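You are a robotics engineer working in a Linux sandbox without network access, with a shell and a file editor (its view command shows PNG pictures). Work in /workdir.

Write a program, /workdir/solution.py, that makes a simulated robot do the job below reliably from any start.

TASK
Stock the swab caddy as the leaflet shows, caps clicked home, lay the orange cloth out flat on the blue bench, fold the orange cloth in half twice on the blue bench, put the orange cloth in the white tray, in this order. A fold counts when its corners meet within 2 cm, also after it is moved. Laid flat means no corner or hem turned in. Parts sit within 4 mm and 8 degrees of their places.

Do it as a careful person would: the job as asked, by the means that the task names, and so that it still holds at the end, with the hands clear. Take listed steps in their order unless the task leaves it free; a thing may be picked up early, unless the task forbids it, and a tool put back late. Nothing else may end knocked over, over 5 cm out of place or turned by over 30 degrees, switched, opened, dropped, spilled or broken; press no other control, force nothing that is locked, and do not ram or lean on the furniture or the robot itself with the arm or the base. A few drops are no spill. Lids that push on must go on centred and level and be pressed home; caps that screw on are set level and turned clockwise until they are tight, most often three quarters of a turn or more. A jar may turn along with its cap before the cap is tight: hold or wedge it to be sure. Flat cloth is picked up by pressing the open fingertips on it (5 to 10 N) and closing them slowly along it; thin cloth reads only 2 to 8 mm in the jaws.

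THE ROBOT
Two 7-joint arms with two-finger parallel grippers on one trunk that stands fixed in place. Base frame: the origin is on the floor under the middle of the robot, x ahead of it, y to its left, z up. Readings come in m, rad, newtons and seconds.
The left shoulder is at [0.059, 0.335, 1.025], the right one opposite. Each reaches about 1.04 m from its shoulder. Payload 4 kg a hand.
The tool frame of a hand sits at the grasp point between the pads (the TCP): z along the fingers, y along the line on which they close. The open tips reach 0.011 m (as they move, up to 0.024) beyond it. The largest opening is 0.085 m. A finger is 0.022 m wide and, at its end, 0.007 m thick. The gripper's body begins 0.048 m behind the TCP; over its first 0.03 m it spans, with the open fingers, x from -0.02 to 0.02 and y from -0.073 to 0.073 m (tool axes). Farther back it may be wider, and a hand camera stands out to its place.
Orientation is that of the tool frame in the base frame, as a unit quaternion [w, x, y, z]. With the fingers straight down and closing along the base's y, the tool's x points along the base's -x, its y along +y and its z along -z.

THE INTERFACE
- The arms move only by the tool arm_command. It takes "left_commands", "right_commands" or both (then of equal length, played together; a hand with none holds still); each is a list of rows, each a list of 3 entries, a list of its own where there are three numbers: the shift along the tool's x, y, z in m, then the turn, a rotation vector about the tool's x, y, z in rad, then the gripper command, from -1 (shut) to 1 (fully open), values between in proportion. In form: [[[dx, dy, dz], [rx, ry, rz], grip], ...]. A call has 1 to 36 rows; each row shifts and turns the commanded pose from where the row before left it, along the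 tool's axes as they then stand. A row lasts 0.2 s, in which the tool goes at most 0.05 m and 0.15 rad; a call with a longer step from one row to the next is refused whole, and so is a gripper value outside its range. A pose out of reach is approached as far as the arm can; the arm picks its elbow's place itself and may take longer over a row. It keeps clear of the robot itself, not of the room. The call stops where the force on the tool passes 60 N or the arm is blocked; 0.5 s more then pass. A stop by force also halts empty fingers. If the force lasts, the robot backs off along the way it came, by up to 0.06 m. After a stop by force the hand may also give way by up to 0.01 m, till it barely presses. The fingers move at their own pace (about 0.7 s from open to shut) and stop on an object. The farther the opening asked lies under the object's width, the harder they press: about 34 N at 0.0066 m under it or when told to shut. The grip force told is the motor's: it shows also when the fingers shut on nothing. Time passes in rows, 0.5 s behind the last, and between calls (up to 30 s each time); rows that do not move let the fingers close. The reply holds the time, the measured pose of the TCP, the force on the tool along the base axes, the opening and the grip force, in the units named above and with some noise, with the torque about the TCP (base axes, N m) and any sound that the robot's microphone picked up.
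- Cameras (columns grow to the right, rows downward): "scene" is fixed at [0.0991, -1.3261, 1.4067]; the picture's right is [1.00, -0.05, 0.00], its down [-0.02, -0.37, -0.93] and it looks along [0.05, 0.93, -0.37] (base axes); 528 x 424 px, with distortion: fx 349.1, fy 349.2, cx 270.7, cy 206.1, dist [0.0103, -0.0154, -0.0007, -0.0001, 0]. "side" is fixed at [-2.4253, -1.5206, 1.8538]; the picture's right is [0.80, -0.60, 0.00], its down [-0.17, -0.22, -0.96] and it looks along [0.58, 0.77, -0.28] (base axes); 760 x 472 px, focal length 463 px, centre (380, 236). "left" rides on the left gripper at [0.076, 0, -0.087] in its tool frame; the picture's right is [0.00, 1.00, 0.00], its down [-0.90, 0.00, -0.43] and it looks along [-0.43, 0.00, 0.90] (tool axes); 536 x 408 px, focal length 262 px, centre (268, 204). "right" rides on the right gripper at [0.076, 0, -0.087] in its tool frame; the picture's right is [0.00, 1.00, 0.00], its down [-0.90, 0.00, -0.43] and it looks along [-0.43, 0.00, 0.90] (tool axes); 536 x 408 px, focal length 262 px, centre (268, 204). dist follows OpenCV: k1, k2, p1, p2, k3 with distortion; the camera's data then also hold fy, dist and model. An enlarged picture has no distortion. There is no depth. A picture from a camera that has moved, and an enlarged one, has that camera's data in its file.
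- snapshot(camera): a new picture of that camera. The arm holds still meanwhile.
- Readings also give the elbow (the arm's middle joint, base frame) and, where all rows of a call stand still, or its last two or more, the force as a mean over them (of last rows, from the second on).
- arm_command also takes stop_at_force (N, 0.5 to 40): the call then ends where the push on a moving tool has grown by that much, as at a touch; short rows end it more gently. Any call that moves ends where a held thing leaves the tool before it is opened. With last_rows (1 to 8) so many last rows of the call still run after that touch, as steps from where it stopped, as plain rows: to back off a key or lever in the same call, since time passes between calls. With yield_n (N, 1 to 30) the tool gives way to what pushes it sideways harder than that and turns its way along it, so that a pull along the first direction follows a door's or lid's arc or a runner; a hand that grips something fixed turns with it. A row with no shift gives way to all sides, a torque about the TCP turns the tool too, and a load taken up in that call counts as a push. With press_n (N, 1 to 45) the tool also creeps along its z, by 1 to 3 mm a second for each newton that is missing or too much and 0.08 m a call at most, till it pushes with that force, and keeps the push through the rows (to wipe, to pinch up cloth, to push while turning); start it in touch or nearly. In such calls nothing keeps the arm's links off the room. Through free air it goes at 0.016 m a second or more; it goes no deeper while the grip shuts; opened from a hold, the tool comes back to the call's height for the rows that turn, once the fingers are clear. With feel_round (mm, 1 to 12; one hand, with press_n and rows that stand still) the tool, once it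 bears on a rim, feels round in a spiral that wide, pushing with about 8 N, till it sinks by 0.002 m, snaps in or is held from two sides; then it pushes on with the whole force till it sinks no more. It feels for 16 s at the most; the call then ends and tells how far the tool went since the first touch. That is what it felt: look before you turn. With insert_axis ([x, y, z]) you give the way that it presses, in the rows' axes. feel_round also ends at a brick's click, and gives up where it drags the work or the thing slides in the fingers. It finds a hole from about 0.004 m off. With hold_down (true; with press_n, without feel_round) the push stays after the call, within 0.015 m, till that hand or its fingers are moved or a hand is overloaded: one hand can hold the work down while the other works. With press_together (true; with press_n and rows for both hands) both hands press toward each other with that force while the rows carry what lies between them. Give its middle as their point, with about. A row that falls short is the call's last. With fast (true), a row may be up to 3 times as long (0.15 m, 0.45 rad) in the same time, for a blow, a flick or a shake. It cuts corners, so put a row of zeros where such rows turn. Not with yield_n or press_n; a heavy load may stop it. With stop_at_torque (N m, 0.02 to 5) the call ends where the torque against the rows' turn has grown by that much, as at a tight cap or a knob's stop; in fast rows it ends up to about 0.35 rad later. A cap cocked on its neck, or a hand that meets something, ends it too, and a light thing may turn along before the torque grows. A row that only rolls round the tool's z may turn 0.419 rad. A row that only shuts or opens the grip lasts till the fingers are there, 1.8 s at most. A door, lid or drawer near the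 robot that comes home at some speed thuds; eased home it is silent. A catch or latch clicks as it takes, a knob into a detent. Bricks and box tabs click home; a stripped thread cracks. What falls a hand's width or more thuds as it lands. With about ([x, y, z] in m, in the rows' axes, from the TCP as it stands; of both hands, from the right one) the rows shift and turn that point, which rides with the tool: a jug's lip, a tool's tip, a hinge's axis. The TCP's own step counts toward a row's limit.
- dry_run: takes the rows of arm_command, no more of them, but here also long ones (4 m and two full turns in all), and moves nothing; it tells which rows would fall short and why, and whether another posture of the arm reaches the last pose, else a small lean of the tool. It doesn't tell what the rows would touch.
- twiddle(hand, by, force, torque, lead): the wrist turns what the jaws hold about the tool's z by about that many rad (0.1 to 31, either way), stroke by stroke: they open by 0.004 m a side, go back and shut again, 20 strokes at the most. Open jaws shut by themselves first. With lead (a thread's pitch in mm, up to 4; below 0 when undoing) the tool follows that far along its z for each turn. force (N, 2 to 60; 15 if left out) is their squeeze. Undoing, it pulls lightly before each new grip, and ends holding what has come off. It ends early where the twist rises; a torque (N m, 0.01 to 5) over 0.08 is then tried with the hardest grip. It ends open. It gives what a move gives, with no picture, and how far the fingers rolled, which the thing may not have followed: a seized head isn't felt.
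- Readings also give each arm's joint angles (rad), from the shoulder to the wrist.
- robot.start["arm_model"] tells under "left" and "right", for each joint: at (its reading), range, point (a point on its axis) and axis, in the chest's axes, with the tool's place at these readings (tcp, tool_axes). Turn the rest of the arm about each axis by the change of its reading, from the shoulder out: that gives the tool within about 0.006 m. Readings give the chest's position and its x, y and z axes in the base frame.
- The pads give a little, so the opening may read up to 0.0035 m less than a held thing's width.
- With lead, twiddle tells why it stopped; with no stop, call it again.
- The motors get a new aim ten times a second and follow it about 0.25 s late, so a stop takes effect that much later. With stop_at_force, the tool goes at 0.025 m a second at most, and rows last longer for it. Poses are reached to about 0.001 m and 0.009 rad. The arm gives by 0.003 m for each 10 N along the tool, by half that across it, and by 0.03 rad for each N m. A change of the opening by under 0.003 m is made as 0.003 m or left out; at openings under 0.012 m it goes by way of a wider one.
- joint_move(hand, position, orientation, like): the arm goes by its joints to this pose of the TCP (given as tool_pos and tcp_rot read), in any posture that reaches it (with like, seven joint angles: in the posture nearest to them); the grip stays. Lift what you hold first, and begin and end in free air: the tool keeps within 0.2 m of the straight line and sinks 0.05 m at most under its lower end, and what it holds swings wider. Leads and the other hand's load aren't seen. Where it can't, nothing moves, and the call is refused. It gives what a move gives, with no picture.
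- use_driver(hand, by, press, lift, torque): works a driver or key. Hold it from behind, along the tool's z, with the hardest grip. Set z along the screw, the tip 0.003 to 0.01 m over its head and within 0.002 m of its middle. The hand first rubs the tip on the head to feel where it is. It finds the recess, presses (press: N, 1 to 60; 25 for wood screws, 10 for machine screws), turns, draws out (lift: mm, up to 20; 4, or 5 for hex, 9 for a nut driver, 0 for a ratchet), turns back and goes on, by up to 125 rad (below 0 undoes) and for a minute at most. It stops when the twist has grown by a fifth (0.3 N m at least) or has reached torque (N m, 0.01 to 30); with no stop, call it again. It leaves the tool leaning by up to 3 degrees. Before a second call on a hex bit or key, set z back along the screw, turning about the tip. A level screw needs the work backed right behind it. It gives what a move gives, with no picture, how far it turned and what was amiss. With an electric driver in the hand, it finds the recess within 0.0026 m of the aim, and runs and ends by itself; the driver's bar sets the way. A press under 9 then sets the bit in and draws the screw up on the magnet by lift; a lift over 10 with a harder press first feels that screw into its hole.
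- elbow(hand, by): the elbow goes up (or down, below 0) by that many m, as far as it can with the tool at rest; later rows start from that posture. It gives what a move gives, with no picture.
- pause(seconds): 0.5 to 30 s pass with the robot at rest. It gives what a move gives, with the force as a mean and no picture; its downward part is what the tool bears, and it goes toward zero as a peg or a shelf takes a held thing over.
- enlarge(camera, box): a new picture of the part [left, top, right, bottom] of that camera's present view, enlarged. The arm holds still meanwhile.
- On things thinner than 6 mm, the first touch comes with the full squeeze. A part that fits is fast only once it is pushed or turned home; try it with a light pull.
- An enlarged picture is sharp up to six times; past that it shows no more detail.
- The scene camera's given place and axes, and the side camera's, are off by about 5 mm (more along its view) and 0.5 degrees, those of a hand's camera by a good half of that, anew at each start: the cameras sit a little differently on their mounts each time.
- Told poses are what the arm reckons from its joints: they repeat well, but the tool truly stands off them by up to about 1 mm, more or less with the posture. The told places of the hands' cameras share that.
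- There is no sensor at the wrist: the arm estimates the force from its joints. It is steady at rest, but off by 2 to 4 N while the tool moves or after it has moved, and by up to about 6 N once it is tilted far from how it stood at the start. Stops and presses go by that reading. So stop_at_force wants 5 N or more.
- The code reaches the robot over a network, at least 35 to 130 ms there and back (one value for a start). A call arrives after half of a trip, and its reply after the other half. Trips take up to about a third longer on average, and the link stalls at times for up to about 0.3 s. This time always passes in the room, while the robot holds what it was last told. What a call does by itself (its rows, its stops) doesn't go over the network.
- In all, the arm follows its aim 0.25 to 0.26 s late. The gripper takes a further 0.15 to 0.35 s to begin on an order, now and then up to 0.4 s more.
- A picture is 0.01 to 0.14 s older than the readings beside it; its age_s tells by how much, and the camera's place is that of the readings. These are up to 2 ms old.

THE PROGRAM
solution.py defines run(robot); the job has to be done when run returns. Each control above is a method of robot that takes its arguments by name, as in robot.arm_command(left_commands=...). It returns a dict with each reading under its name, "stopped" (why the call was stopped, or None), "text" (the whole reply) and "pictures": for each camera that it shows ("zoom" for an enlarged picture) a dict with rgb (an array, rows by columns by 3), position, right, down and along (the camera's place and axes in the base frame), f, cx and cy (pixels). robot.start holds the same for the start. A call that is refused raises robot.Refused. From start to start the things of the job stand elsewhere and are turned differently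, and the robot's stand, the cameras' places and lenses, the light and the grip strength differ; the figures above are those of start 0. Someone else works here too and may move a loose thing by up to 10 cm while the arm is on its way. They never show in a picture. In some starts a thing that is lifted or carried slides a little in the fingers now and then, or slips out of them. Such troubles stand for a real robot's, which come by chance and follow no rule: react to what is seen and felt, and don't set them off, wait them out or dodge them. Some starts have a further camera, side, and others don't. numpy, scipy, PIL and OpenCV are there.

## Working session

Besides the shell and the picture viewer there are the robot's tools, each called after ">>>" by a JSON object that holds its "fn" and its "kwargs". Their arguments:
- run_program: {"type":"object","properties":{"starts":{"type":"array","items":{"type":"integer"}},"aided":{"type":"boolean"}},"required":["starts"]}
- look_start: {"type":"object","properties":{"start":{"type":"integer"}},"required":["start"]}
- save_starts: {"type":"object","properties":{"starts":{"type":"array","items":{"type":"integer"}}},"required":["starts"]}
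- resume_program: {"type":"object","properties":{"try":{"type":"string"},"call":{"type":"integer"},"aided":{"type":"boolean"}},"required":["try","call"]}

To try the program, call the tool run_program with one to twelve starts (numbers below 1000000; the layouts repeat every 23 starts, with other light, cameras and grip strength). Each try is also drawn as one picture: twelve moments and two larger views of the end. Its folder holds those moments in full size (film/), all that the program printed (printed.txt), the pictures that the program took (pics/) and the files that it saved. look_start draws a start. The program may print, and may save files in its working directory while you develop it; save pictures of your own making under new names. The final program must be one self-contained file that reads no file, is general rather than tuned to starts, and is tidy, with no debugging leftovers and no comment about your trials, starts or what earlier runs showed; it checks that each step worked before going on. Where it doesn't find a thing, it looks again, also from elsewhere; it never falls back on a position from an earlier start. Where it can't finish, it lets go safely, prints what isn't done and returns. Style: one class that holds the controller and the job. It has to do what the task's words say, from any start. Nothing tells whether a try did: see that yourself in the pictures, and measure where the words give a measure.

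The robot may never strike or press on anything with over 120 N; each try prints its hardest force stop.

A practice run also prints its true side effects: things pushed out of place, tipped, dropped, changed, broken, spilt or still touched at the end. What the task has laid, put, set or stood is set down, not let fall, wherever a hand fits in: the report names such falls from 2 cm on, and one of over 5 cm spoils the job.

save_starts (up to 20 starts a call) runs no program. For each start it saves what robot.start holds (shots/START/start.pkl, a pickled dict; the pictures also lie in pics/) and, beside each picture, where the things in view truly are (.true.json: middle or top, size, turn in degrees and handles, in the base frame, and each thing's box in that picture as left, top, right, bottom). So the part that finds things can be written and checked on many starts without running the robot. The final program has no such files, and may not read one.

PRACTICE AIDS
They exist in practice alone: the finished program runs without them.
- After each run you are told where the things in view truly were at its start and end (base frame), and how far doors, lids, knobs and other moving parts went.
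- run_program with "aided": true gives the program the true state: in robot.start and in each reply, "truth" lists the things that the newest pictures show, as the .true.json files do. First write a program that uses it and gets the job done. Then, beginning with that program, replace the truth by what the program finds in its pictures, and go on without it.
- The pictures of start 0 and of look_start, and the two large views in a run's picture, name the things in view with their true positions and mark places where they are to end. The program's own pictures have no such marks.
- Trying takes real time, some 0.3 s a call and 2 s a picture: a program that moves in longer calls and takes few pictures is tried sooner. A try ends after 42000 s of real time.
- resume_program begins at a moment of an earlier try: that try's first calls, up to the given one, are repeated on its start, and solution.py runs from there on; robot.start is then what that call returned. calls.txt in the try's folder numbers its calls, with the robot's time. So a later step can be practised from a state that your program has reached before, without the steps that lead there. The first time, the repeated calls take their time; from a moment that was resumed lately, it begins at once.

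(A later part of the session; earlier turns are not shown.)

```bash
cd /workdir; cat src/5_stock.py
```

```text
    # ------------------------------------------------------------ finding the caddy and its parts

    def find_caddy(self, hand):
        """Finds the caddy, feels its height and calibrates the hand's camera on its edges."""
        for y in (0.3, 0.05, 0.55):
            self.move(hand, ([0.6, y * SIDE[hand], 1.04], attitude(0, 20)))
            view = self.look(hand)
            self.caddy = rough_caddy(view, np.arange(0.66, 0.9, 0.015))
            if self.caddy is not None:
                break
        else:
            raise Unfinished("the caddy was not found")
        pictures = [view.picture] + self.circle_caddy(hand, 22)
        self.caddy, self.mount[hand], _ = fit_caddy(pictures, self.caddy, self.mount[hand], True, True)
        angles = attitude(self.caddy[3], 20)
        edge = rotation_of(angles).apply([-0.011, 0, fingertip_depth(0)])
        spot = from_caddy(self.caddy, [-0.018, 0.028]) - edge
        self.opening[hand] = 0.0
        self.travel(hand, spot + 0.03 * UP, angles, self.caddy[2] + 0.15)
        if self.feel(hand, spot - 0.025 * UP, angles):
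            raise Unfinished("the caddy was not felt where it was seen")
        self.caddy[2] = self.pose(hand)[0][2] + edge[2]
        self.caddy, self.mount[hand], _ = fit_caddy(pictures, self.caddy, self.mount[hand], True)
        self.bench = self.caddy[2] - CADDY_HEIGHT - BOARD_THICKNESS
        self.shift(hand, 0.03 * UP)

    def circle_caddy(self, hand, lean):
        """Three pictures of the caddy, between which the hand turns its camera round."""
        toward = bearing(self.caddy[:3] - shoulder(hand))
        pictures = []
        for spin in (80, 0, -80):
            angles = attitude(toward + SIDE[hand] * spin, lean, toward)
            self.move(hand, (viewpoint(self.caddy[:3], angles, 0.27, 120), angles))
            pictures.append(self.look(hand, self.caddy[:3], 0.12).picture)
        return pictures

    def calibrate(self, hand):
        """Calibrates a further hand's camera on the caddy."""
        _, mount, share = fit_caddy(self.circle_caddy(hand, 36), self.caddy, self.mount[hand], True)
        if share > 0.3:
            self.mount[hand] = mount
        self.park(hand, flipped=False)

    def track_caddy(self, view, hand):
        """Corrects the caddy's pose from a picture, and with it what stands on its board; False if it is unclear."""
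        caddy, _, share = fit_caddy([view.picture], self.caddy, self.mount[hand])
        if share < 0.3:
            rough = rough_caddy(view, [self.caddy[2]])
            if rough is not None:
                caddy, _, share = fit_caddy([view.picture], rough, self.mount[hand])
        if share < 0.3:
            return False
        for thing in self.loose:
            thing.foot = at_height(from_caddy(caddy, to_caddy(self.caddy, thing.foot)), thing.foot[2])
        self.caddy = caddy
        return True

    def seat(self, kind, hole):
        """Where a part's foot is once it is home."""
        return from_caddy(self.caddy, HOLES[hole]) + (PARTS[kind].seat - HOLE_DEPTH) * UP

    def survey(self, hand, aside=0.0):
        """Looks from three sides for the parts that are not in the caddy yet."""
        middle = from_caddy(self.caddy, BOARD_MIDDLE) + [-0.025, aside, 0]
        self.opening[hand] = FULL_OPENING
        views = []
        for tilt in (0, 25, -25):
            angles = np.array([0.0, 16.0, tilt])
            self.travel(hand, viewpoint(middle, angles, 0.38, 135), angles, self.bench + 0.2)
            views.append(self.look(hand, middle, 0.19))
        if not aside:
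            self.track_caddy(views[0], hand)
            self.grey = board_grey(views[0], self.caddy)
        spots = on_ground(self.caddy, middle[:2] + grid(np.arange(-0.16, 0.2, 0.003), np.arange(-0.24, 0.24, 0.003)))
        spots = spots[(np.abs(to_caddy(self.caddy, spots)) > np.add(CADDY_HALF, 0.005)).any(1)]
        for view in views:
            self.tell_colours(view)
            for image in view.maps.values():
                image *= above_fingers(view)
            for kind, hole in self.stocked:
                blank_out(view, kind, self.seat(kind, hole), UP)
        self.loose = []
        for kind in PARTS:
            for _ in range(sum(step[0] == kind and step not in self.stocked for step in LEAFLET)):
                trials = [find_part(views, kind, spots, lying) for lying in (False, True)]
                thing = max(trials, key=lambda trial: trial.score - 0.1 * trial.lying)
                if thing.score > 0.35:
                    self.loose.append(thing)
                    for view in views:
                        blank_out(view, kind, thing.foot, thing.axis)
        self.holders = self.holders or [(to_caddy(self.caddy, thing.foot), PARTS[thing.kind].holder)
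                                        for thing in self.loose if PARTS[thing.kind].holder and not thing.lying]

    def tell_colours(self, view):
        """Gives a picture its colour maps, allowing for its exposure."""
        ground = view.rgb[..., 1][above_fingers(view) & ~yellow_mask(view.rgb)]
        exposure = np.clip(np.median(ground) / self.grey[1], 0.75, 1.1) if len(ground) else 1.0
        view.maps = colour_maps(view, self.grey * exposure)

    def locate(self, hand, kind):
        """A loose part of this kind: the one last seen, else one found on the board or beside it."""
        for aside in (None, 0.0, -0.25, 0.2):
            if aside is not None:
                self.survey(hand, aside)
            things = [thing for thing in self.loose if thing.kind == kind]
            if things:
                return max(things, key=lambda thing: thing.foot[1])
        raise Unfinished(f"the {kind} was not found")

    def sight(self, hand, thing):
        """Corrects a part's pose from close by; False if it is no longer there."""
        part = PARTS[thing.kind]
        if thing.lying:
            view = self.look(hand, thing.foot + part.length / 2 * thing.axis, part.length / 2 + 0.015)
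            self.tell_colours(view)
            middle = thing.foot + sum(part.bands[0][:2]) / 2 * thing.axis
            spots = on_ground(self.caddy, middle[:2] + grid(*[np.arange(-0.01, 0.0101, 0.002)] * 2))
            found = find_part([view], thing.kind, spots, True)
            if found.score < 0.5 or found.axis @ thing.axis < 0.9:
                return False
            thing.foot, thing.axis = found.foot, found.axis
            return True
        view = self.look(hand, thing.foot + part.length * UP, part.width / 2 + 0.016)
        foot = find_rim(view, thing.kind, thing.foot, 0.008)
        thing.foot = thing.foot if foot is None else foot
        return foot is not None

    def is_home(self, hand, kind, hole):
        """Whether the part is seen in its place in the caddy."""
        seat, angles = self.seat(kind, hole), attitude(0, 20)
        top = seat + PARTS[kind].length * UP
        self.travel(hand, viewpoint(top, angles, 0.19, 120), angles, self.bench + 0.18)
        view = self.look(hand, top - 0.015 * UP, 0.04)
        if PARTS[kind].rims:
            return find_rim(view, kind, seat, 0.005) is not None
        self.tell_colours(view)
        return find_part([view], kind, seat + at_height(grid([-0.002, 0.002], [-0.002, 0.002]), 0.0), False).score > 0.3

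    # ------------------------------------------------------------ stocking the caddy

    def obstacles(self, but=None):
        """What stands on the bench, as upright cylinders: rows of x, y, radius and top."""
        ground = self.caddy[2] - CADDY_HEIGHT
        rows = [np.r_[self.caddy[:2], 5.0, ground - 0.008]]
        rows += [np.r_[from_caddy(self.caddy, [0, y])[:2], 0.042, self.caddy[2]] for y in np.linspace(-0.07, 0.07, 5)]
        standing = [(kind, self.seat(kind, hole)) for kind, hole in self.stocked]
        for thing in self.loose:
            part = PARTS[thing.kind]
            if thing is but:
                continue
            if thing.lying:
                rows += [np.r_[(thing.foot + t * thing.axis)[:2], part.width / 2, thing.foot[2] + part.width / 2]
                         for t in np.linspace(0, part.length, 8)]
            else:
                standing.append((thing.kind, thing.foot))
        rows += [np.r_[foot[:2], PARTS[kind].width / 2, foot[2] + PARTS[kind].length] for kind, foot in standing]
        rows += [np.r_[from_caddy(self.caddy, spot)[:2], 0.012, ground + top] for spot, top in self.holders]
        if self.tray is not None:
            rim = grid(*[np.linspace(-1, 1, 15)] * 2)
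            rows += [np.r_[x, y, 0.003, z] for x, y, z in from_caddy(self.tray, rim[np.abs(rim).max(1) == 1] * TRAY_HALF)]
        return np.array(rows)

    def hold_position(self, thing, foot, axis, angles):
        """The TCP position for holding a part that has this foot and axis."""
        part = PARTS[thing.kind]
        beyond = min(0.012, part.width / 2 - 0.0035) if thing.lying else 0.012
        return foot + part.grasp * axis - rotation_of(angles).apply(UP) * (fingertip_depth(part.width) - beyond)

    def room(self, hand, thing, foot, axis, angles, opening, obstacles):
        """How good a hold is, in mm: its clearance as far as that matters, less what it lacks in reach."""
        position = self.hold_position(thing, foot, axis, angles)
        others = obstacles[(length(obstacles[:, :2] - foot[:2]) > 0.006) | (obstacles[:, 2] > 0.03)]
        free = clearance(rotation_of(angles).apply(hand_points(opening)) + position, others)
        beyond = max(overreach(hand, position + rise * UP, angles) for rise in (0.0, 0.03 if thing.lying else 0.12))
        return 1000 * (min(free, 0.004) - 0.004 - 2 * max(beyond, 0.0))

    def plan_transfer(self, hand, thing, seat, obstacles):
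        """The hand's attitudes for taking and for seating a part, or None if no hold is free and within reach."""
        width = PARTS[thing.kind].width
        spins = self.caddy[3] + np.arange(-90, 91, 10)
        if thing.lying:
            takes = [(lean, spin_along(thing.axis), lean - 90) for lean in (80, 70, 60)]
        else:
            takes = [(lean, spin, lean) for lean in (20, 25, 30) for spin in spins]
        puts = {(lean, spin): self.room(hand, thing, seat, UP, attitude(spin, lean), width + 0.007, obstacles)
                for lean in {take[0] for take in takes}
                for spin in (self.caddy[3:] if thing.kind == "brush" else spins)}
        best_value, best = -np.inf, None
        for lean, spin, slant in takes:
            take = self.room(hand, thing, thing.foot, thing.axis, attitude(spin, slant), width + 0.012, obstacles)
            for (put_lean, put_spin), put in puts.items():
                value = take + put - abs(slant) / 3 - abs(put_spin) / 30 - abs(put_spin - spin) / 4 * (not thing.lying)
                if put_lean == lean and min(take, put) > -5 and value > best_value:
                    best_value, best = value, (attitude(spin, slant), attitude(put_spin, lean))
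        return best

    def take(self, hand, thing, angles):
        """Comes down on a part in stages, looking again at each, and grips it; False if that failed."""
        part = PARTS[thing.kind]

        def hold(rise=0.0):
            turn = (bearing(thing.axis) - angles[0] + 180) % 360 - 180 if thing.lying else 0.0
            aligned = attitude(angles[0] + turn, angles[1:] @ heading(angles[0]))
            return self.hold_position(thing, thing.foot, thing.axis, aligned) + rise * UP, aligned

        self.opening[hand] = part.width + 0.012
        over = self.bench + 0.16
        if thing.lying:
            lookout = attitude(angles[0], 15, 0)
            self.travel(hand, viewpoint(thing.foot + part.length / 2 * thing.axis, lookout, 0.24, 150), lookout, over)
            if not self.sight(hand, thing):
                return False
            self.move(hand, within_reach(hand, *hold(over - hold()[0][2])))
            rises = [0.03, 0.0]
        else:
            self.travel(hand, *hold(over - hold()[0][2]), over)
            if not self.sight(hand, thing):
                return False
            rises = [rise for rise in (part.length - part.grasp + 0.03, 0.0) if hold(rise)[0][2] < over - 0.02]
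        for rise in rises:
            self.move(hand, (at_height(hold()[0], self.pose(hand)[0][2]), self.pose(hand)[1]))
            self.feel(hand, *hold(rise))
            if self.pose(hand)[0][2] > hold(rise + 0.006)[0][2]:
                return False
            if (rise or not thing.lying) and not self.sight(hand, thing):
                return False
        if not thing.lying:
            self.move(hand, hold())
        self.set_opening([hand], 0.0)
        self.note_grip(hand, thing.foot, thing.axis)
        return self.holds(hand, thing.kind)

    def holds(self, hand, kind):
        return -0.005 < self.state[hand + "_opening"] - PARTS[kind].width < 0.003

    def note_grip(self, hand, foot, axis):
        """Remembers how the held part sits in the tool frame."""
        position, angles = self.pose(hand)
        self.held = rotation_of(angles).inv().apply([foot - position, axis])

    def carry(self, hand, thing, foot, angles):
        """Carries the held part's foot to a place, no higher than its way needs; False if it was lost."""
        here, now = self.pose(hand)
        position = foot - rotation_of(angles).apply(self.held[0])
        obstacles = self.obstacles(thing)
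        points = np.r_[hand_points(PARTS[thing.kind].width), body_points(thing.kind, *self.held)]
        for over in np.arange(max(here[2] + 0.02, position[2]), here[2] + 0.3, 0.005):
            way = [within_reach(hand, at_height(here, over), now), within_reach(hand, at_height(position, over), angles)]
            if all(clearance(rotation_of(pose[3:]).apply(points) + pose[:3], obstacles) > 0.008
                   for pose in np.linspace(np.concatenate(way[0]), np.concatenate(way[1]), 16)):
                break
        self.move(hand, (here + 0.012 * UP, now), *way, (position, angles), step=0.025)
        return self.holds(hand, thing.kind)

    def set_down(self, hand, thing, foot, angles):
        """Sets the held part down with its foot here and lets go."""
        if self.carry(hand, thing, foot + (PARTS[thing.kind].holder * (not thing.lying) + 0.01) * UP, angles):
            self.feel(hand, foot - rotation_of(angles).apply(self.held[0]) - 0.015 * UP, angles)
        self.let_go(hand, thing.kind)

    def let_go(self, hand, kind):
        """Opens just enough to free the part and withdraws."""
        self.set_opening([hand], max(PARTS[kind].width + 0.007, self.opening[hand]))
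        position, angles = self.pose(hand)
        position = position + 0.02 * UP - 0.03 * rotation_of(angles).apply(UP) * (length(angles[1:]) > 45)
        self.move(hand, (position, angles), within_reach(hand, at_height(position, self.bench + 0.18), angles))

    def bring_nearer(self, hand, thing, seat):
        """Lays a lying part at a free spot from which it can be stood up in the caddy."""
        part, obstacles = PARTS[thing.kind], self.obstacles(thing)
        slant = max((0, 10, -10, 20, -20, 30, -30, 40, -40), key=lambda lean: self.room(
            hand, thing, thing.foot, thing.axis, attitude(spin_along(thing.axis), lean), part.width + 0.012, obstacles))
        axis, angles = at_height(heading(self.caddy[3]), 0.0), attitude(self.caddy[3], slant)
        spots = from_caddy(self.caddy, grid([-0.16, -0.13], np.arange(-0.2, 0.21, 0.01)))
        for spot in spots[np.argsort(length(spots - thing.foot))]:
            ends = on_ground(self.caddy, body_points(thing.kind, spot - part.grasp * axis, axis, margin=0.003))
            laid = SimpleNamespace(kind=thing.kind, axis=axis, lying=True,
                                   foot=at_height(spot - part.grasp * axis, ends[0, 2] + part.width / 2))
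            if (np.ptp(ends[:, 2]) == 0 and clearance(ends, obstacles[1:]) > 0.005
                    and self.room(hand, laid, laid.foot, axis, angles, part.width + 0.007, obstacles) > -3
                    and self.plan_transfer(hand, laid, seat, obstacles)):
                if self.take(hand, thing, attitude(spin_along(thing.axis), slant)):
                    self.set_down(hand, thing, laid.foot, angles)
                return
        raise Unfinished(f"there is no room to take the {thing.kind}")

    def aim(self, hand, thing, hole, angles):
        """From beside its hole, the pose that seats the held part, by what the camera shows of both."""
        part, seat = PARTS[thing.kind], self.seat(thing.kind, hole)
        if not thing.lying:
            self.track_caddy(self.look(hand), hand)
            seat = self.seat(thing.kind, hole)
            position, now = self.pose(hand)
            top = position + rotation_of(now).apply(self.held[0] + part.length * self.held[1])
            view = self.look(hand, (top + seat + (part.mouth - part.seat) * UP) / 2, 0.04)
            self.note_grip(hand, *find_held(view, thing.kind, top - part.length * UP, at_height(heading(now[0]), 0.0)))
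            host = find_rim(view, part.host, self.seat(part.host, hole), 0.004) if part.host else None
            seat = seat if host is None else at_height(host, seat[2])
        upright = Rotation.from_rotvec(np.cross(rotation_of(angles).apply(self.held[1]), UP)) * rotation_of(angles)
        return seat - upright.apply(self.held[0]), attitude_of(upright)

    def insert(self, hand, thing, hole, angles):
        """Lowers the held part into its place, trying beside it where it catches; False if it did not get home."""
        part = PARTS[thing.kind]
        depth = part.mouth - part.seat
        beside = (depth + 0.012) * UP - at_height(0.018 * heading(angles[0]), 0.0)
        self.clicked = False
        for nudge in 0.001 * np.array([(0, 0), (0, 0), (1.5, 0), (-1.5, 0), (0, 1.5), (0, -1.5), (3, 0), (-3, 0)]):
            if not self.carry(hand, thing, self.seat(thing.kind, hole) + beside, angles):
                return False
            home, upright = self.aim(hand, thing, hole, angles)
            home[:2] += nudge
            for _ in range(2):
                self.move(hand, (home + (depth + 0.012) * UP, upright))
            for force in (TOUCH_FORCE, 11):
                if self.pose(hand)[0][2] > home[2] + 0.003:
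                    self.feel(hand, home - 0.025 * UP, upright, force)
            if thing.lying and self.pose(hand)[0][2] > home[2] + depth / 2:
                self.play({hand: [self.row(hand)] * 3}, press_n=8, feel_round=5,
                          insert_axis=rotation_of(upright).inv().apply(-UP).tolist())
            if self.pose(hand)[0][2] < home[2] + depth / 2:
                if not part.host or self.press_home(hand) or self.pose(hand)[0][2] < home[2] + 0.001:
                    return True
            self.move(hand, (at_height(self.pose(hand)[0], home[2] + depth + 0.012), upright), step=0.015)
        return False

    def press_home(self, hand):
        """Pushes the held cap straight down, giving way sideways, till it clicks; False if it did not."""
        to_tool = rotation_of(self.pose(hand)[1]).inv()
        pushed = np.zeros(3)
        while not self.clicked and pushed[2] > -0.05 and self.state[hand + "_force"][2] < 48:
            push = at_height(np.clip(0.0005 * np.array(self.state[hand + "_force"][:2]), -0.003, 0.003), -0.007)
            if not self.play({hand: [self.row(hand, to_tool.apply(push)), self.row(hand), self.row(hand)]}):
                return self.clicked
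            pushed += push
        self.play({hand: [self.row(hand, to_tool.apply(-pushed / 4))] * 4})
        return self.clicked

    def stock_part(self, hand, kind, hole):
        """One attempt at one step of the leaflet; True if the part is then seen in its place."""
        thing = self.locate(hand, kind)
        plan = self.plan_transfer(hand, thing, self.seat(kind, hole), self.obstacles(thing))
        done = False
        if plan is not None:
            taken = self.take(hand, thing, plan[0])
            if taken and not self.insert(hand, thing, hole, plan[1]) and self.holds(hand, kind):
                self.set_down(hand, thing, thing.foot, plan[0])
            else:
                self.let_go(hand, kind)
                done = taken and self.is_home(hand, kind, hole)
        elif thing.lying:
            self.bring_nearer(hand, thing, self.seat(kind, hole))
        self.loose = [other for other in self.loose if done and other is not thing]
        return done

    def stock_caddy(self):
        hand = "left"
        self.get_ready(hand)
        self.find_caddy(hand)
        for kind, hole in LEAFLET:
            if not any(self.stock_part(hand, kind, hole) for _ in range(6)):
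                raise Unfinished(f"the {kind} is not home in the caddy")
            self.stocked.append((kind, hole))
```

```bash
cd /workdir; cat src/2_caddy.py; cat src/dev.py; cat x_cl.py; cat x1.py; cat pl.py; cat sh.py
```

```text
# ---------------------------------------------------------------- the caddy and its parts

# The caddy in its own frame: x to its back, y to its left, origin in the middle of its top.
CADDY_HALF = (0.038, 0.098)
CADDY_HEIGHT = 0.034
HOLE_DEPTH = 0.028
HOLES = {
    "spray": (0.0, 0.068, 0.0192),
    "left tube": (0.014, 0.016, 0.0096),
    "right tube": (0.014, -0.030, 0.0096),
    "torch": (0.014, -0.076, 0.011),
    "vial": (-0.021, -0.007, 0.011),
    "brush": (-0.022, -0.053, 0.0073),
}
BOARD_MIDDLE = (-0.1, 0.0)
BOARD_HALF = (0.15, 0.125)
BOARD_THICKNESS = 0.008

# Each part along its axis, from its foot up. grasp and width: where it is held and how wide it is there;
# seat and mouth: the heights over the hole's floor at which its foot ends and enters; host: the part it caps;
# holder: the height of the fixture it stands in; rims and arcs: (height, radius) of the circles that show
# whole and half from above; clarity: the least that its rims stand out;
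# bands: (from, to, radius, colour, whether its upper end shows that colour).
PARTS = {
    "spray": SimpleNamespace(
        length=0.102, grasp=0.062, width=0.036, seat=0.0, mouth=HOLE_DEPTH, host=None, holder=0.0,
        rims=[(0.074, 0.018), (0.079, 0.016), (0.079, 0.011), (0.1, 0.007)], arcs=[(0.002, 0.018)], clarity=0.13,
        bands=[(0.0, 0.082, 0.018, "white", True)]),
    "cap": SimpleNamespace(
        length=0.029, grasp=0.020, width=0.027, seat=0.078, mouth=0.102, host="spray", holder=0.0,
        rims=[(0.0285, 0.0134)], arcs=[(0.0, 0.0134)], clarity=0.3,
        bands=[(0.0, 0.029, 0.0134, "blue", True)]),
    "brush": SimpleNamespace(
        length=0.101, grasp=0.062, width=0.013, seat=0.0, mouth=HOLE_DEPTH, host=None, holder=0.0,
        rims=[], arcs=[], clarity=0.0,
        bands=[(0.0, 0.070, 0.0065, "green", False), (0.082, 0.101, 0.006, "white", True)]),
    "swab": SimpleNamespace(
        length=0.076, grasp=0.068, width=0.018, seat=0.019, mouth=0.075, host="tube", holder=0.05,
        rims=[(0.076, 0.0089)], arcs=[(0.056, 0.009)], clarity=0.3,
        bands=[(0.056, 0.076, 0.009, "red", True)]),
    "vial": SimpleNamespace(
        length=0.056, grasp=0.050, width=0.023, seat=0.0, mouth=HOLE_DEPTH, host=None, holder=0.0,
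        rims=[(0.0555, 0.0114)], arcs=[(0.045, 0.0114), (0.001, 0.010)], clarity=0.27,
        bands=[(0.0, 0.044, 0.010, "purple", False), (0.045, 0.056, 0.0114, "white", True)]),
    "torch": SimpleNamespace(
        length=0.085, grasp=0.074, width=0.027, seat=0.0, mouth=HOLE_DEPTH, host=None, holder=0.0,
        rims=[(0.084, 0.0134), (0.085, 0.0112)], arcs=[(0.001, 0.010)], clarity=0.3,
        bands=[(0.0, 0.084, 0.011, "black", False), (0.085, 0.085, 0.011, "white", True)]),
    "tube": SimpleNamespace(
        length=0.075, grasp=0.063, width=0.017, seat=0.0, mouth=HOLE_DEPTH, host=None, holder=0.02,
        rims=[(0.075, 0.0085), (0.075, 0.0066)], arcs=[(0.068, 0.0087), (0.052, 0.0087)], clarity=0.26,
        bands=[(0.052, 0.068, 0.0087, "white", False)]),
}
LEAFLET = [("tube", "left tube"), ("tube", "right tube"), ("swab", "left tube"), ("swab", "right tube"),
           ("spray", "spray"), ("cap", "spray"), ("torch", "torch"), ("vial", "vial"), ("brush", "brush")]


def from_caddy(caddy, points):
    """Points of the caddy's top in the base frame; caddy is its x, y, z and yaw in degrees."""
    c, s = heading(caddy[3])
    return at_height(np.asarray(points, float)[..., :2] @ [[c, s], [-s, c]] + caddy[:2], caddy[2])


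def to_caddy(caddy, points):
    c, s = heading(caddy[3])
    return (points[..., :2] - caddy[:2]) @ [[c, -s], [s, c]]


def on_ground(caddy, points):
    """These points set down on the caddy's board, or on the bench beside it."""
    beside = (np.abs(to_caddy(caddy, points) - BOARD_MIDDLE) > BOARD_HALF).any(-1)
    return at_height(points, caddy[2] - CADDY_HEIGHT - BOARD_THICKNESS * beside)


def yellow_mask(rgb):
    r, g, b = np.moveaxis(rgb.astype(np.float32) + 1, -1, 0)
    return (np.minimum(r, g) - b > 0.25 * np.maximum(r, g)) & (g > 0.76 * r) & (r > 0.8 * g) & (g > 90)


def caddy_edges():
    """Points on the edges of the caddy's top, and the way out of the yellow at each."""
    points, normals = [], []
    for axis in (0, 1):
        along = np.eye(2)[1 - axis]
        for normal in (np.eye(2)[axis], -np.eye(2)[axis]):
            for t in np.arange(0.012 - CADDY_HALF[1 - axis], CADDY_HALF[1 - axis] - 0.01, 0.004):
                points.append(normal * CADDY_HALF[axis] + along * t)
                normals.append(normal)
            for t in (-0.004, 0.0, 0.004):
                points.append(HOLES["brush"][:2] + normal * HOLES["brush"][2] + along * t)
                normals.append(-normal)
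    ring = heading(np.arange(0, 360, 15))
    for name, (x, y, radius) in HOLES.items():
        if name != "brush":
            points.extend([x, y] + radius * ring)
            normals.extend(-ring)
    return np.array(points), np.array(normals)


def rough_caddy(view, heights):
    """The caddy's pose from the yellow patch that has its shape at one of these heights, or None."""
    mask = yellow_mask(view.rgb)
    labels, count = ndimage.label(cv2.morphologyEx(np.uint8(mask), cv2.MORPH_CLOSE, np.ones((5, 5))))
    points, normals = caddy_edges()
    shifts = at_height(grid(*[np.arange(-0.014, 0.0141, 0.002)] * 2)[:, None], 0.0)
    best_score, best = 0.3, None
    for label in np.flatnonzero(np.bincount(labels.ravel())[1:] > 500) + 1:
        rows, columns = np.nonzero(labels == label)
        bright = mask * view.rgb[..., :2].sum(-1, dtype=np.float32)
        top = cv2.GaussianBlur(ramp(bright / np.percentile(bright[rows, columns] + 1, 70), 0.7, 0.95), (0, 0), 1.0)
        for z in heights:
            middle, (a, b), angle = cv2.minAreaRect(np.float32(on_plane(view, np.c_[columns, rows] + 0.5, z)[:, :2]))
            if abs(max(a, b) - 2 * CADDY_HALF[1]) > 0.02 or abs(min(a, b) - 2 * CADDY_HALF[0]) > 0.04:
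                continue
            for yaw in angle + 90 * (a > b) + grid([0, 180], np.arange(-4, 5, 2)).sum(1):
                pose = np.r_[middle, z, (yaw + 180) % 360 - 180]
                inner, outer = (sample(view, top, from_caddy(pose, points + k * normals) + shifts)
                                for k in (-0.0025, 0.0025))
                scores = np.nan_to_num(inner - outer).mean(1)
                if scores.max() > best_score:
                    best_score, best = scores.max(), pose + np.r_[shifts[scores.argmax(), 0], 0]
    return best


def seen_caddy_edges(view, caddy, span):
    """Where the caddy's edges show in the picture: their indices and pixels."""
    points, normals = caddy_edges()
    steps = np.linspace(-span, span, 25)
    lines = from_caddy(caddy, points[:, None] + steps[:, None] * normals[:, None])
    colours = sample(view, view.rgb, lines)
    inner = sample(view, np.float32(yellow_mask(view.rgb)), lines[:, 0]) > 0.9
    change = length(colours - colours[:, :3].mean(1, keepdims=True))
    slope = ndimage.gaussian_filter1d(np.nan_to_num(change), 1.5, axis=1, order=1, mode="nearest")
    slope *= np.exp(-0.5 * (steps / span) ** 2)
    weight = np.maximum(slope - 0.7 * slope.max(1, keepdims=True), 0) + 1e-9
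    offset = weight @ steps / weight.sum(1)
    good = inner & np.isfinite(change).all(1) & (np.nan_to_num(change).max(1) > 25) & (np.abs(offset) < 0.8 * span)
    return np.flatnonzero(good), project(view, from_caddy(caddy, points + offset[:, None] * normals))[good]


def fit_caddy(pictures, caddy, mount, fit_mount=False, fit_height=False):
    """The caddy's pose and the camera's mount that fit the pictures best, and the share of edges that agree."""
    points, normals = caddy_edges()
    state = np.r_[caddy, mount]
    free = np.r_[True, True, fit_height, True, [fit_mount] * 6]
    scale = np.r_[0.003, 0.003, 0.003, 1.0, [0.003] * 3, [0.005] * 3]
    tolerance = 0.0005 * np.sqrt(len(points))

    def residuals(values):
        state[free] = values * scale[free]
        misses = [0.4 * state[4:] / scale[4:]]
        for picture, (index, pixels) in zip(pictures, found):
            local = to_caddy(state, on_plane(view_of(picture, state[4:]), pixels, state[2]))
            misses.append(((local - points[index]) * normals[index]).sum(1) / tolerance)
        return np.concatenate(misses)

    for span in (0.007, 0.005, 0.003, 0.002):
        found = [seen_caddy_edges(view_of(picture, state[4:]), state[:4], span) for picture in pictures]
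        fit = least_squares(residuals, state[free] / scale[free], loss="soft_l1", f_scale=0.0005 / tolerance)
        misses = residuals(fit.x)[6:] * tolerance
    return state[:4], state[4:], np.sum(np.abs(misses) < 0.001) / (len(points) * len(pictures))


def board_grey(view, caddy):
    """The colour of the grey board in front of the caddy."""
    spots = from_caddy(caddy, grid(np.arange(-0.23, -0.06, 0.005), np.arange(-0.1, 0.1, 0.005)))
    return np.nanmedian(sample(view, view.rgb, spots - CADDY_HEIGHT * UP), 0)


def colour_maps(view, grey):
    """How well each pixel fits each colour name, given the colour that the board has in the picture."""
    r, g, b = np.moveaxis(cv2.GaussianBlur(np.float32(view.rgb), (0, 0), 0.7) / np.float32(grey) + 0.02, -1, 0)
    top, warm = np.maximum(np.maximum(r, g), b), np.minimum(r, g)
    lit = ramp(top, 0.2, 0.35)
    return {
        "white": ramp(warm + 1.5 * np.clip(warm - b, -0.05, 0.2), 1.15, 1.4) * ramp(b / r, 0.62, 0.72),
        "black": ramp(top, 0.7, 0.5),
        "red": ramp((r - g) / r, 0.2, 0.4) * ramp((g - b) / r, 0.2, 0.1) * ramp((r - b) / r, 0.1, 0.3) * lit,
        "blue": ramp((b - r) / b, 0.48, 0.62) * ramp((b - g) / b, 0.15, 0.28) * lit,
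        "purple": ramp((np.minimum(r, b) - g) / top, 0.05, 0.15) * ramp(b / r, 0.9, 1.1) * lit,
        "green": ramp((g - np.maximum(r, b)) / g, 0.1, 0.25) * lit,
    }


def colour_scores(views, kind, feet, axes):
    """How well the pictures show this part's colours inside its outline and not outside, for each trial pose."""
    def mean(colour, points):
        return np.nan_to_num(sample(view, view.maps[colour], np.array(points))).mean(0)

    total, weights = 0.0, 0.0
    for view in views:
        sight = unit(view.position - feet - PARTS[kind].grasp * axes)
        across = unit(np.cross(axes, sight + 1e-4))
        facing, upward = np.cross(across, axes), np.cross(sight, across)
        cosine = (axes * sight).sum(-1)
        for low, high, radius, colour, shows in PARTS[kind].bands:
            side_area = 2 * radius * (high - low) * length(np.cross(axes, sight))
            end_area = np.pi * radius ** 2 * np.maximum(cosine, 0) * shows
            side = mean(colour, [feet + t * axes + radius * (c * across + s * facing)
                                 for t in low + (high - low) * np.array([0.1, 0.5, 0.9])
                                 for c, s in heading([45, 90, 135])])
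            end = mean(colour, [feet + high * axes + 0.8 * radius * (c * across + s * facing)
                                for c, s in heading(np.arange(0, 360, 45))]) if shows else 0.0
            outside = mean(colour, [feet + t * axes + radius * (c * across - s * np.sign(cosine)[:, None] * facing)
                                    + 0.003 * (c * across + s * upward)
                                    for t, first in ((high, 0), (low, 180))
                                    for c, s in heading(first + np.arange(0, 181, 45))])
            area = side_area + end_area + 1e-9
            total = total + np.sqrt(area) * ((side * side_area + end * end_area) / area - outside)
            weights = weights + np.sqrt(area)
    return total / weights


def find_part(views, kind, spots, lying):
    """The pose, upright or lying on one of these spots, in which this kind of part fits the pictures best."""
    part = PARTS[kind]
    bands = part.bands[:1] if lying else part.bands
    middle = lying * (bands[0][0] + bands[0][1]) / 2
    spots = spots + lying * part.width / 2 * UP
    presence = sum(np.nan_to_num(sample(view, view.maps[colour], spots + (not lying) * (low + high) / 2 * UP))
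                   for view in views for low, high, _, colour, _ in bands)
    spots = spots[np.argsort(-presence, kind="stable")[:300 if lying else 1500]]
    axes = at_height(heading(np.arange(0, 360, 15)), 0.0) if lying else UP[None]
    feet, axes = (spots[:, None] - middle * axes).reshape(-1, 3), np.tile(axes, (len(spots), 1))
    scores = colour_scores(views, kind, feet, axes)
    ticks = np.arange(-2, 3)
    dx, dy, turn = (t.ravel() for t in np.meshgrid(ticks, ticks, ticks if lying else [0]))
    for step in (0.002, 0.001):
        keep = np.argsort(-scores)[:8]
        centres = (feet[keep] + middle * axes[keep])[:, None] + step * np.c_[dx, dy, 0 * dx]
        axes = unit(axes[keep][:, None] + (30 * step * turn)[:, None] * np.cross(UP, axes[keep])[:, None])
        feet, axes = (centres - middle * axes).reshape(-1, 3), axes.reshape(-1, 3)
        scores = colour_scores(views, kind, feet, axes)
    best = scores > scores.max() - 0.01
    best &= (length(feet - feet[scores.argmax()]) < 0.01) & (axes @ axes[scores.argmax()] > 0.95)
    return SimpleNamespace(kind=kind, foot=feet[best].mean(0), axis=unit(axes[best].mean(0)), lying=lying,
                           score=scores.max())


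def body_points(kind, foot, axis, start=0.0, margin=0.0):
    """Points on the cylinder that encloses a part, from a height on its axis to its top."""
    across = unit(np.cross(axis, [0.6, 0.8, 0.001]))
    ring = (PARTS[kind].width / 2 + margin) * heading(np.arange(0, 360, 30)) @ [across, np.cross(axis, across)]
    return np.concatenate([foot + t * axis + ring for t in np.linspace(start - margin, PARTS[kind].length + margin, 6)])


def blank_out(view, kind, foot, axis):
    """Clears a part that has been identified from the picture's colour maps."""
    outline = cv2.convexHull(np.int32(project(view, body_points(kind, foot, axis, PARTS[kind].bands[0][0], 0.003))))
    for image in view.maps.values():
        cv2.fillConvexPoly(image, outline, 0)


def circle_contrast(view, circles, feet, axes, angles):
    """How clearly these circles of a nearly upright part stand out in the picture, for each trial pose."""
    image = np.log(cv2.GaussianBlur(np.float32(view.rgb), (0, 0), 0.8) + 20)
    ring = at_height(heading(angles), 0.0)
    ring = ring - (axes @ ring.T)[..., None] * UP
    score = 0.0
    for height, radius in circles:
        centres = (feet + height * axes)[:, None]
        inner, outer = (sample(view, image, centres + (radius + k) * ring) for k in (-0.0004, 0.0004))
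        contrast = length(np.nan_to_num(inner - outer))
        score = score + (contrast / (contrast + 0.06)).mean(1) / len(circles)
    return score


def find_rim(view, kind, foot, span):
    """An upright part's foot near this one, from the circles at its top; None if they do not show."""
    usual = None
    for reach, step in ((span, 0.0007), (0.0007, 0.00015)):
        feet = foot + at_height(grid(*[np.arange(-reach, reach + 1e-6, step)] * 2), 0.0)
        scores = circle_contrast(view, PARTS[kind].rims, feet, UP[None], np.arange(0, 360, 10))
        foot, usual = feet[scores.argmax()], usual or np.median(scores)
    return foot if scores.max() - usual > PARTS[kind].clarity else None


def find_held(view, kind, foot, forward):
    """The foot and axis of a part that hangs in the fingers, which let it shift and tip along forward."""
    part = PARTS[kind]
    seen = find_rim(view, kind, foot, 0.008)
    if seen is None:
        return foot, UP
    top = seen + part.length * UP
    tips = np.radians(np.arange(-15, 15.1, 0.25))
    axes = np.outer(np.sin(tips), forward) + np.outer(np.cos(tips), UP)
    scores = circle_contrast(view, part.arcs, top - part.length * axes, axes, bearing(forward) + np.arange(-50, 51, 5))
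    axis = axes[np.argmax(scores - 0.7 * np.abs(tips))]
    return top - part.length * axis, axis



# ======================= development harness =======================
import pickle as _pk, sys as _sys, time as _time, functools as _ft, traceback as _tb
np.set_printoptions(precision=4, suppress=True, linewidth=200)
_LOG = open('log.txt', 'w', buffering=1)
_STACK = []
def _fmt(v):
    if isinstance(v, SimpleNamespace):
        if hasattr(v, 'rgb'): return '<view>'
        return '{' + ' '.join(f'{k}={_fmt(x)}' for k, x in vars(v).items()) + '}'
    if isinstance(v, np.ndarray): return np.array2string(v, precision=4).replace('\n', '') if v.size < 13 else f'<{v.shape}>'
    if isinstance(v, (tuple, list)): return '(' + ', '.join(map(_fmt, v)) + ')' if len(v) < 13 else f'<{len(v)} items>'
    if isinstance(v, dict): return '<pic>' if 'rgb' in v else '{' + ' '.join(f'{k}:{_fmt(x)}' for k, x in v.items()) + '}'
    if isinstance(v, (float, np.floating)): return f'{v:.4g}'
    if callable(v): return '<f>'
    return str(v)
def note(*a): print('  ' * len(_STACK) + ' '.join(map(_fmt, a)), file=_LOG)
class _Proxy:
    def __init__(s, robot): s._r = robot; s.start = robot.start; s.Refused = robot.Refused; s.n = DEV.get('first', 0); s.truth = robot.start.get('truth'); s.job = None
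    def __getattr__(s, name):
        def call(**k):
            r = getattr(s._r, name)(**k); s.n += 1
            if r.get('truth'): s.truth = r['truth']
            if name in ('snapshot', 'enlarge'):
                p = r['pictures']['zoom' if name == 'enlarge' else k['camera']]; tag = '%04d_%s' % (s.n, _STACK[-1] if _STACK else 'top')
                _pk.dump(dict(pic=p, truth=r.get('truth'), cam=k['camera'], job={a: b for a, b in vars(s.job).items() if a != 'robot' and a != 'state'}, state={a: b for a, b in s.job.state.items() if a != 'pictures'}), open(tag + '.pkl', 'wb'))
                note('#%d' % s.n, 'pic', tag); DEV.get('on_pic', lambda *a: 0)(s, r)
            elif name != 'pause' and 'time' in r:
                hs = [h for h in HANDS if h + '_commands' in k or k.get('hand') == h]
                note('#%d' % s.n, 't%.1f' % r['time'], *['%s %s F%s op %.4f' % (h[0], r[h + '_tool_pos'], r[h + '_force'], r[h + '_opening']) for h in hs],
                     *['%s=%s' % (a, _fmt(b)) for a, b in k.items() if a in ('stop_at_force', 'press_n', 'feel_round')], ('STOP ' + r['stopped'][:70]) if r['stopped'] else '', ('HEARD ' + str(r['heard'])) if r.get('heard') else '', *['SHORT ' + l[:6] + l[l.find('(row'):][:110] for l in r['text'].split('\n') if 'out of reach' in l or 'fell short' in l], *(['Q' + str(np.round(r[h + '_joint angles'], 1)) for h in hs] if DEV.get('joints') else []))
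            return r
        return call
def _trace(f, name):
    @_ft.wraps(f)
    def g(*a, **k):
        note('>', name, *[x for x in a if not isinstance(x, Job)]); _STACK.append(name)
        try: r = f(*a, **k)
        finally: _STACK.pop()
        note('<', name, r); DEV.get('after_' + name, lambda *a: 0)(r, *a); return r
    return g
def _trace1(f, name):
    def g(*a, **k):
        r = f(*a, **k); note('=', name, [x for x in a if isinstance(x, (str, bool))], r); return r
    return g
DEV = {}
def _install():
    quiet = {'pose', 'row', 'play', 'move', 'move_both', 'shift', 'feel', 'travel', 'set_opening', 'look', 'seat', 'obstacles', 'hold_position', 'room', 'holds', 'note_grip', 'tell_colours', 'cloth_mask', 'cloth_outline', 'has_cloth', 'park','lane','fingertips','abreast','plan_pair', 'pinch_angles', 'run', '__init__'} | DEV.get('quiet', set())
    for n, f in list(vars(Job).items()):
        if callable(f) and n not in quiet: setattr(Job, n, _trace(f, n))
    for n in ['fit_caddy', 'find_part', 'find_rim', 'find_held'] + DEV.get('loud', []): globals()[n] = _trace1(globals()[n], n)
def run(robot):
    _install(); p = _Proxy(robot); job = Job(p); p.job = job
    try: DEV.get('main', Job.run)(job)
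    except Exception:
        note(_tb.format_exc())
def C(job, tag='', snap=None):
    if snap: job.robot.snapshot(camera=snap)
    for t in job.robot.truth or []:
        if t['name']=='orange cloth':
            note('TRUE',tag,str(np.round(np.array(t['own_corners'])*1000-[0,0,740]).astype(int).tolist()).replace(' ',''),'open',t['lies_open'],'top',round(t['top_z']*1000-740), {k:v for k,v in t.items() if k not in ('name','centre','corners','top_z','own_corners','lies_open','box')} or '')
            return np.array(t['own_corners'])
def adopt(job):
    for h in HANDS: job.opening[h]=job.state[h+'_opening'] if job.state[h+'_grip_force']<5 else 0.0
    job.bench=0.74
def shot(job,hand,target,radius,tag):
    _STACK.append(tag); v=job.look(hand,np.array(target),radius); _STACK.pop(); return C(job,tag)
def pairs(c,P):
    note('PAIRS',*['%.0f/%.0f'%(1000*length((c[i]-c[j])[:2]),1000*length(c[i]-c[j])) for i,j in P])
def sides(job,c,tag,ks):
    job.park(*HANDS)
    for k in ks:
        h='right' if c[k][1]<0 else 'left'; a=attitude(-40*SIDE[h],50); tg=at_height(c[k],0.75)
        job.move(h,within_reach(h,viewpoint(tg,a,0.3,130),a)); shot(job,h,tg,0.06,tag); job.park(h)
def pretend(job,stocked=True):
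    job.bench=0.74; job.caddy=np.array([.81,.29,.782,0.]); job.stocked=list(LEAFLET) if stocked else []; job.holders=[(np.array([-0.21,-0.086]),0.076),(np.array([-0.21,-0.032]),0.076)]
def after_see(o,job):
    c=C(job,'seen')
    if c is not None and o is not None and has_shape(o,2): pairs(c,ALL)
    if o is not None:
        b=fit_rectangle(o); note('NOTE area %.3f'%(area_of(o)/0.09),'sides',np.round(1000*length(b-np.roll(b,-1,0))),'gaps',np.round([1000*length(o-q).min() for q in b]),'front %.3f lane %.3f'%(job.front,job.lane()))
DEV.update(after_see_cloth=after_see, after_stretch=lambda r,job: note('NOTE chord',r))
DEV.update(after_see_beside=lambda o,job,h: C(job,'beside'), quiet={'splay','overview','beyond_tray','do_cloth','jaw','reach','draw','lift','note_tray','release'})
ALL=[(0,1),(2,3),(0,3),(1,2),(0,2),(1,3)]
def sc(job,tag,box=[350,165,450,265]):
    _STACK.append(tag); job.robot.enlarge(camera='scene',box=box); _STACK.pop(); return C(job,tag)

_Sb=Setback.__init__
def _sb(self,*a): note('NOTE Setback',*a); _Sb(self,*a)
Setback.__init__=_sb
def tip(job,k,tag):
    job.robot.enlarge(camera='scene',box=[350,165,450,265]); c=C(job,tag); return c
def main(job):
    pretend(job,False); adopt(job); job.flipped.update(left=True,right=True); job.front=0.51
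    o=job.see_cloth(); job.slide(o,side_facing(find_sides(o),0),0,0.04); o=job.see_cloth()
    c=C(job); job.park(*HANDS); job.opening.update(left=0.0,right=0.0)
    mid=c.mean(0)[:2]; d=unit(c[3,:2]-mid); ideal=mid+0.212*d; w=bearing(d)
    job.reach(*[{'right':job.jaw('right',mid-0.05*d,z)} for z in (0.1,0.006)]); job.play({'right':[job.row('right')]*5},press_n=8,hold_down=True)
    at=lambda s,z: {'left':job.jaw('left',ideal+s*d,z,0,w-90)}
    job.reach(at(-0.07,0.1),at(-0.07,0.005)); job.reach(at(-0.015,0.004),step=0.01); tip(job,3,'wiped down')
    job.reach(at(-0.015,0.05)); tip(job,3,'after wipe')
    job.reach(at(-0.05,0.04),at(-0.05,0.005),at(-0.018,0.004),step=0.01); job.play({'left':[job.row('left')]*5},press_n=10); job.robot.pause(seconds=20); tip(job,3,'pressed')
    job.reach(at(-0.018,0.05)); tip(job,3,'after press 20s'); shot(job,'left',at_height(ideal,0.74),0.06,'c3')
    job.lift('right'); job.park(*HANDS)
    # pinch c2 briefly
    for hold in (1,30):
        o=job.see_cloth(); c=C(job); job.park(*HANDS); k=min(find_corners(o),key=lambda q: length(q.tip-c[2,:2]))
        job.pinch('right',k,job.pinch_angles('right',k,np.array([0,-1]))); job.shift('right',0.03*UP); job.robot.pause(seconds=hold); tip(job,2,'held'); job.shift('right',-0.035*UP); job.release('right'); tip(job,2,'released after %d'%hold); shot(job,'right',c[2],0.06,'c2')
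DEV.update(main=main,first=147)
import sys; from tl import *
def plan(d,c=(0.66,-0.03),r=0.24,s=0.0015):
    v=d['view']; t=np.arange(-r,r,s); P=at_height(grid(c[0]-t,c[1]-t),0.742)
    im=np.uint8(np.nan_to_num(sample(v,v.rgb,P)).reshape(len(t),len(t),3))
    for tr in d['truth'] or []:
        for k,q in enumerate(tr.get('own_corners',[])):
            p=np.int32([(c[1]+r-q[1])/s,(c[0]+r-q[0])/s]); cv2.putText(im,str(k),p+[4,12],0,0.45,(200,0,0),1); cv2.circle(im,p,2,(255,0,0),-1)
    return im
if __name__=='__main__':
    fs=sorted(glob.glob(f'runs/{sys.argv[1]}*/*see_*.pkl'))
    if len(sys.argv)>4: fs=[f for f in fs if int(sys.argv[4])<=int(f.split('/')[-1][:4])<=int(sys.argv[5])]
    sheet([label(plan(ld(f)),f.split('_start')[1][:-4].replace('_see','')) for f in fs],int(sys.argv[2]),float(sys.argv[3]))
import sys; from tl import *
run=sys.argv[1]; cols=int(sys.argv[2]); sc=float(sys.argv[3]); fs=sorted(glob.glob(f'runs/{run}*/*.pkl'))
if len(sys.argv)>4: fs=[f for f in fs if int(sys.argv[4])<=int(f.split('/')[-1][:4])<=int(sys.argv[5])]
if len(sys.argv)>6: fs=[f for f in fs if any(k in f.split('/')[-1] for k in sys.argv[6].split(','))]
ims=[]
for f in fs:
    d=ld(f); v=d['view']; im=v.rgb
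    if 'see_cloth' in f or 'sight_corner' in f or 'see_beside' in f:
        o=outline_of(v,hide_caddy(v,orange_mask(v.rgb)),0.742)
        if o is not None: im=draw_corners(v,o,find_corners(o),truth=d['truth'])
    ims.append(label(im[:260] if 'see_cloth' in f or 'see_beside' in f else im,f.split('_start')[1][:-4]))
sheet(ims,cols,sc)
```

```bash
cd /workdir; ls runs/056_start7 runs/056_start7/film runs/055_start7; tail -60 runs/055_start7/log.txt | cut -c1-170; cat runs/056_start7/printed.txt | tail
```

```text
runs/055_start7:
0081_see_cloth.pkl
0086_unmoved.pkl
0088_unmoved.pkl
0098_see_cloth.pkl
0103_unmoved.pkl
0105_unmoved.pkl
0115_see_cloth.pkl
0120_sight_tip.pkl
0122_sight_tip.pkl
0150_see_cloth.pkl
0155_unmoved.pkl
0157_unmoved.pkl
0167_see_cloth.pkl
0172_unmoved.pkl
0174_unmoved.pkl
0184_see_cloth.pkl
0189_unmoved.pkl
0191_unmoved.pkl
0201_see_cloth.pkl
0206_unmoved.pkl
0208_unmoved.pkl
0218_see_cloth.pkl
0223_unmoved.pkl
0225_unmoved.pkl
0235_see_cloth.pkl
0240_unmoved.pkl
0242_unmoved.pkl
0252_see_cloth.pkl
0259_see_cloth.pkl
0261_end.pkl
calls.txt
film
film.png
log.txt
pics
printed.txt
solution.py

runs/056_start7:
0152_see_cloth.pkl
0155_see_cloth.pkl
0158_see_cloth.pkl
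calls.txt
film
film.png
log.txt
pics
printed.txt
solution.py

runs/056_start7/film:
00_159s.png
01_170s.png
02_181s.png
03_202s.png
04_214s.png
05_226s.png
06_240s.png
07_253s.png
08_267s.png
09_297s.png
10_314s.png
11_320s.png
      > get_ready right True
        #232 t452.6 r [0.4802, -0.3002, 1.0197] F[-0.9, 0.6, -0.5] op 0.0851   Q[-0.9  0.6 -1.4  1.7 -2.5 -1.2  1.4]
      < get_ready None
      #233 t455.8 r [0.5898, -0.0297, 1.1103] F[-0.3, 0.0, -1.1] op 0.0851   Q[ 0.1  0.8 -1.3  0.9 -2.1 -1.7  2.1]
      #235 pic 0235_see_cloth
    < see_cloth <(517, 2)>
    TRUE seen [[511,107,-80],[495,-180,-42],[757,-132,4],[700,153,22]] open 0.81 top 22 
    NOTE area 0.722 sides [293. 249. 293. 249.] gaps [48.  4.  2.  4.] front 0.514 lane 0.009
    > slide <(517, 2)> {ends=[[ 0.5107  0.124 ] [ 0.5071 -0.1735]] way=-0.6801 flaw=0.02374} 0
      > get_ready right True
        #236 t461.2 r [0.4801, -0.2996, 1.0206] F[-0.6, 0.3, -1.7] op 0.0851   Q[-0.9  0.6 -1.5  1.7 -2.4 -1.3  1.3]
      < get_ready None
      #237 t464.2 l [0.6094, 0.0818, 0.9034] F[1.1, 0.5, -0.3] op 0.0000 r [0.6088, -0.1016, 0.9047] F[-0.2, 1.1, -1.0] op 0.0000   Q[ 0.1  1.  -0.9  1.1 -2.4 -1.4  0.7] 
      #238 t465.5 l [0.6085, 0.0797, 0.7946] F[0.7, 0.1, -0.5] op 0.0000 r [0.6063, -0.0992, 0.7939] F[-0.4, 1.7, 0.0] op 0.0000   Q[ 0.1  1.1 -0.9  1.2 -2.3 -1.2  0.7] Q
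      > unmoved left <(517, 2)>
        #240 pic 0240_unmoved
      < unmoved True
      > unmoved right <(517, 2)>
        #242 pic 0242_unmoved
      < unmoved True
      #243 t469.9 l [0.609, 0.0793, 0.77] F[1.1, 0.0, 0.1] op 0.0000 r [0.6086, -0.0988, 0.7692] F[-0.4, 0.8, 0.4] op 0.0000   Q[ 0.1  1.1 -0.9  1.2 -2.3 -1.2  0.6] Q[ 0.
      #244 t471.5 l [0.6093, 0.0791, 0.7637] F[1.2, 0.5, 6.0] op 0.0000 r [0.6087, -0.0989, 0.7646] F[-1.2, 0.8, 6.6] op 0.0000 press_n=6   Q[ 0.1  1.2 -0.9  1.2 -2.3 -1.
      #245 t472.3 l [0.5978, 0.0775, 0.7637] F[2.7, 0.2, 6.1] op 0.0000 r [0.5978, -0.1023, 0.7645] F[0.8, 2.4, 5.3] op 0.0000 press_n=6   Q[ 0.1  1.1 -0.8  1.3 -2.3 -1.1
      #246 t474.6 l [0.5959, 0.0771, 0.8192] F[-0.3, 0.3, -0.1] op 0.0000 r [0.5966, -0.1033, 0.8202] F[-0.2, 1.4, -0.4] op 0.0000   Q[ 0.   1.1 -0.9  1.2 -2.3 -1.2  0.6]
    < slide 0
    > see_cloth
      #247 t476.0 l [0.5956, 0.0768, 0.9597] F[1.0, 0.9, -0.3] op 0.0847 r [0.5962, -0.1036, 0.9609] F[-0.4, 0.9, -0.6] op 0.0851   Q[ 0.1  0.9 -1.   1.  -2.4 -1.5  0.7] 
      > get_ready left True
        #248 t479.1 l [0.48, 0.3006, 1.0198] F[1.2, -0.2, 0.9] op 0.0847   Q[-0.9  0.6 -1.4  1.7 -2.5 -1.2  1.4]
      < get_ready None
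      > get_ready right True
        #249 t482.1 r [0.4802, -0.3007, 1.0206] F[0.0, 0.7, -0.2] op 0.0851   Q[-0.9  0.6 -1.4  1.7 -2.5 -1.2  1.4]
      < get_ready None
      #250 t484.5 r [0.5893, -0.0285, 1.1091] F[-0.6, 2.0, -1.2] op 0.0851   Q[ 0.1  0.8 -1.3  0.9 -2.1 -1.7  2.1]
      #252 pic 0252_see_cloth
    < see_cloth <(503, 2)>
    TRUE seen [[511,102,-94],[497,-183,-56],[745,-134,4],[686,151,22]] open 0.77 top 22 
    NOTE area 0.681 sides [293. 236. 293. 236.] gaps [49.  3.  3.  5.] front 0.514 lane 0.009
    NOTE Setback the cloth did not come to the bench's edge
> put_down
  > get_ready left True
    #253 t486.7 l [0.4802, 0.3005, 1.0196] F[1.3, 0.0, 1.2] op 0.0847   Q[-0.9  0.6 -1.4  1.7 -2.5 -1.2  1.4]
  < get_ready None
  > get_ready right True
    #254 t490.0 r [0.4803, -0.2999, 1.02] F[-0.8, 0.1, -0.4] op 0.0851   Q[-0.9  0.6 -1.5  1.7 -2.4 -1.2  1.3]
  < get_ready None
< put_down None
> see_cloth
  > get_ready left True
    #255 t490.8 l [0.4802, 0.3004, 1.0196] F[1.3, -0.1, 1.0] op 0.0847   Q[-0.9  0.6 -1.4  1.7 -2.5 -1.2  1.4]
  < get_ready None
  > get_ready right True
    #256 t491.6 r [0.4803, -0.2999, 1.0199] F[-0.8, 0.2, -0.5] op 0.0851   Q[-0.9  0.6 -1.5  1.7 -2.4 -1.3  1.3]
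  < get_ready None
  #257 t494.1 r [0.5908, -0.03, 1.1099] F[-0.7, 1.2, -1.1] op 0.0851   Q[ 0.1  0.8 -1.3  1.  -2.1 -1.7  2.1]
  #259 pic 0259_see_cloth
< see_cloth <(503, 2)>
TRUE seen [[511,102,-94],[497,-183,-56],[745,-134,4],[686,151,22]] open 0.77 top 22 
NOTE area 0.679 sides [293. 235. 293. 235.] gaps [49.  3.  3.  5.] front 0.514 lane 0.009
  #261 pic 0261_end
```

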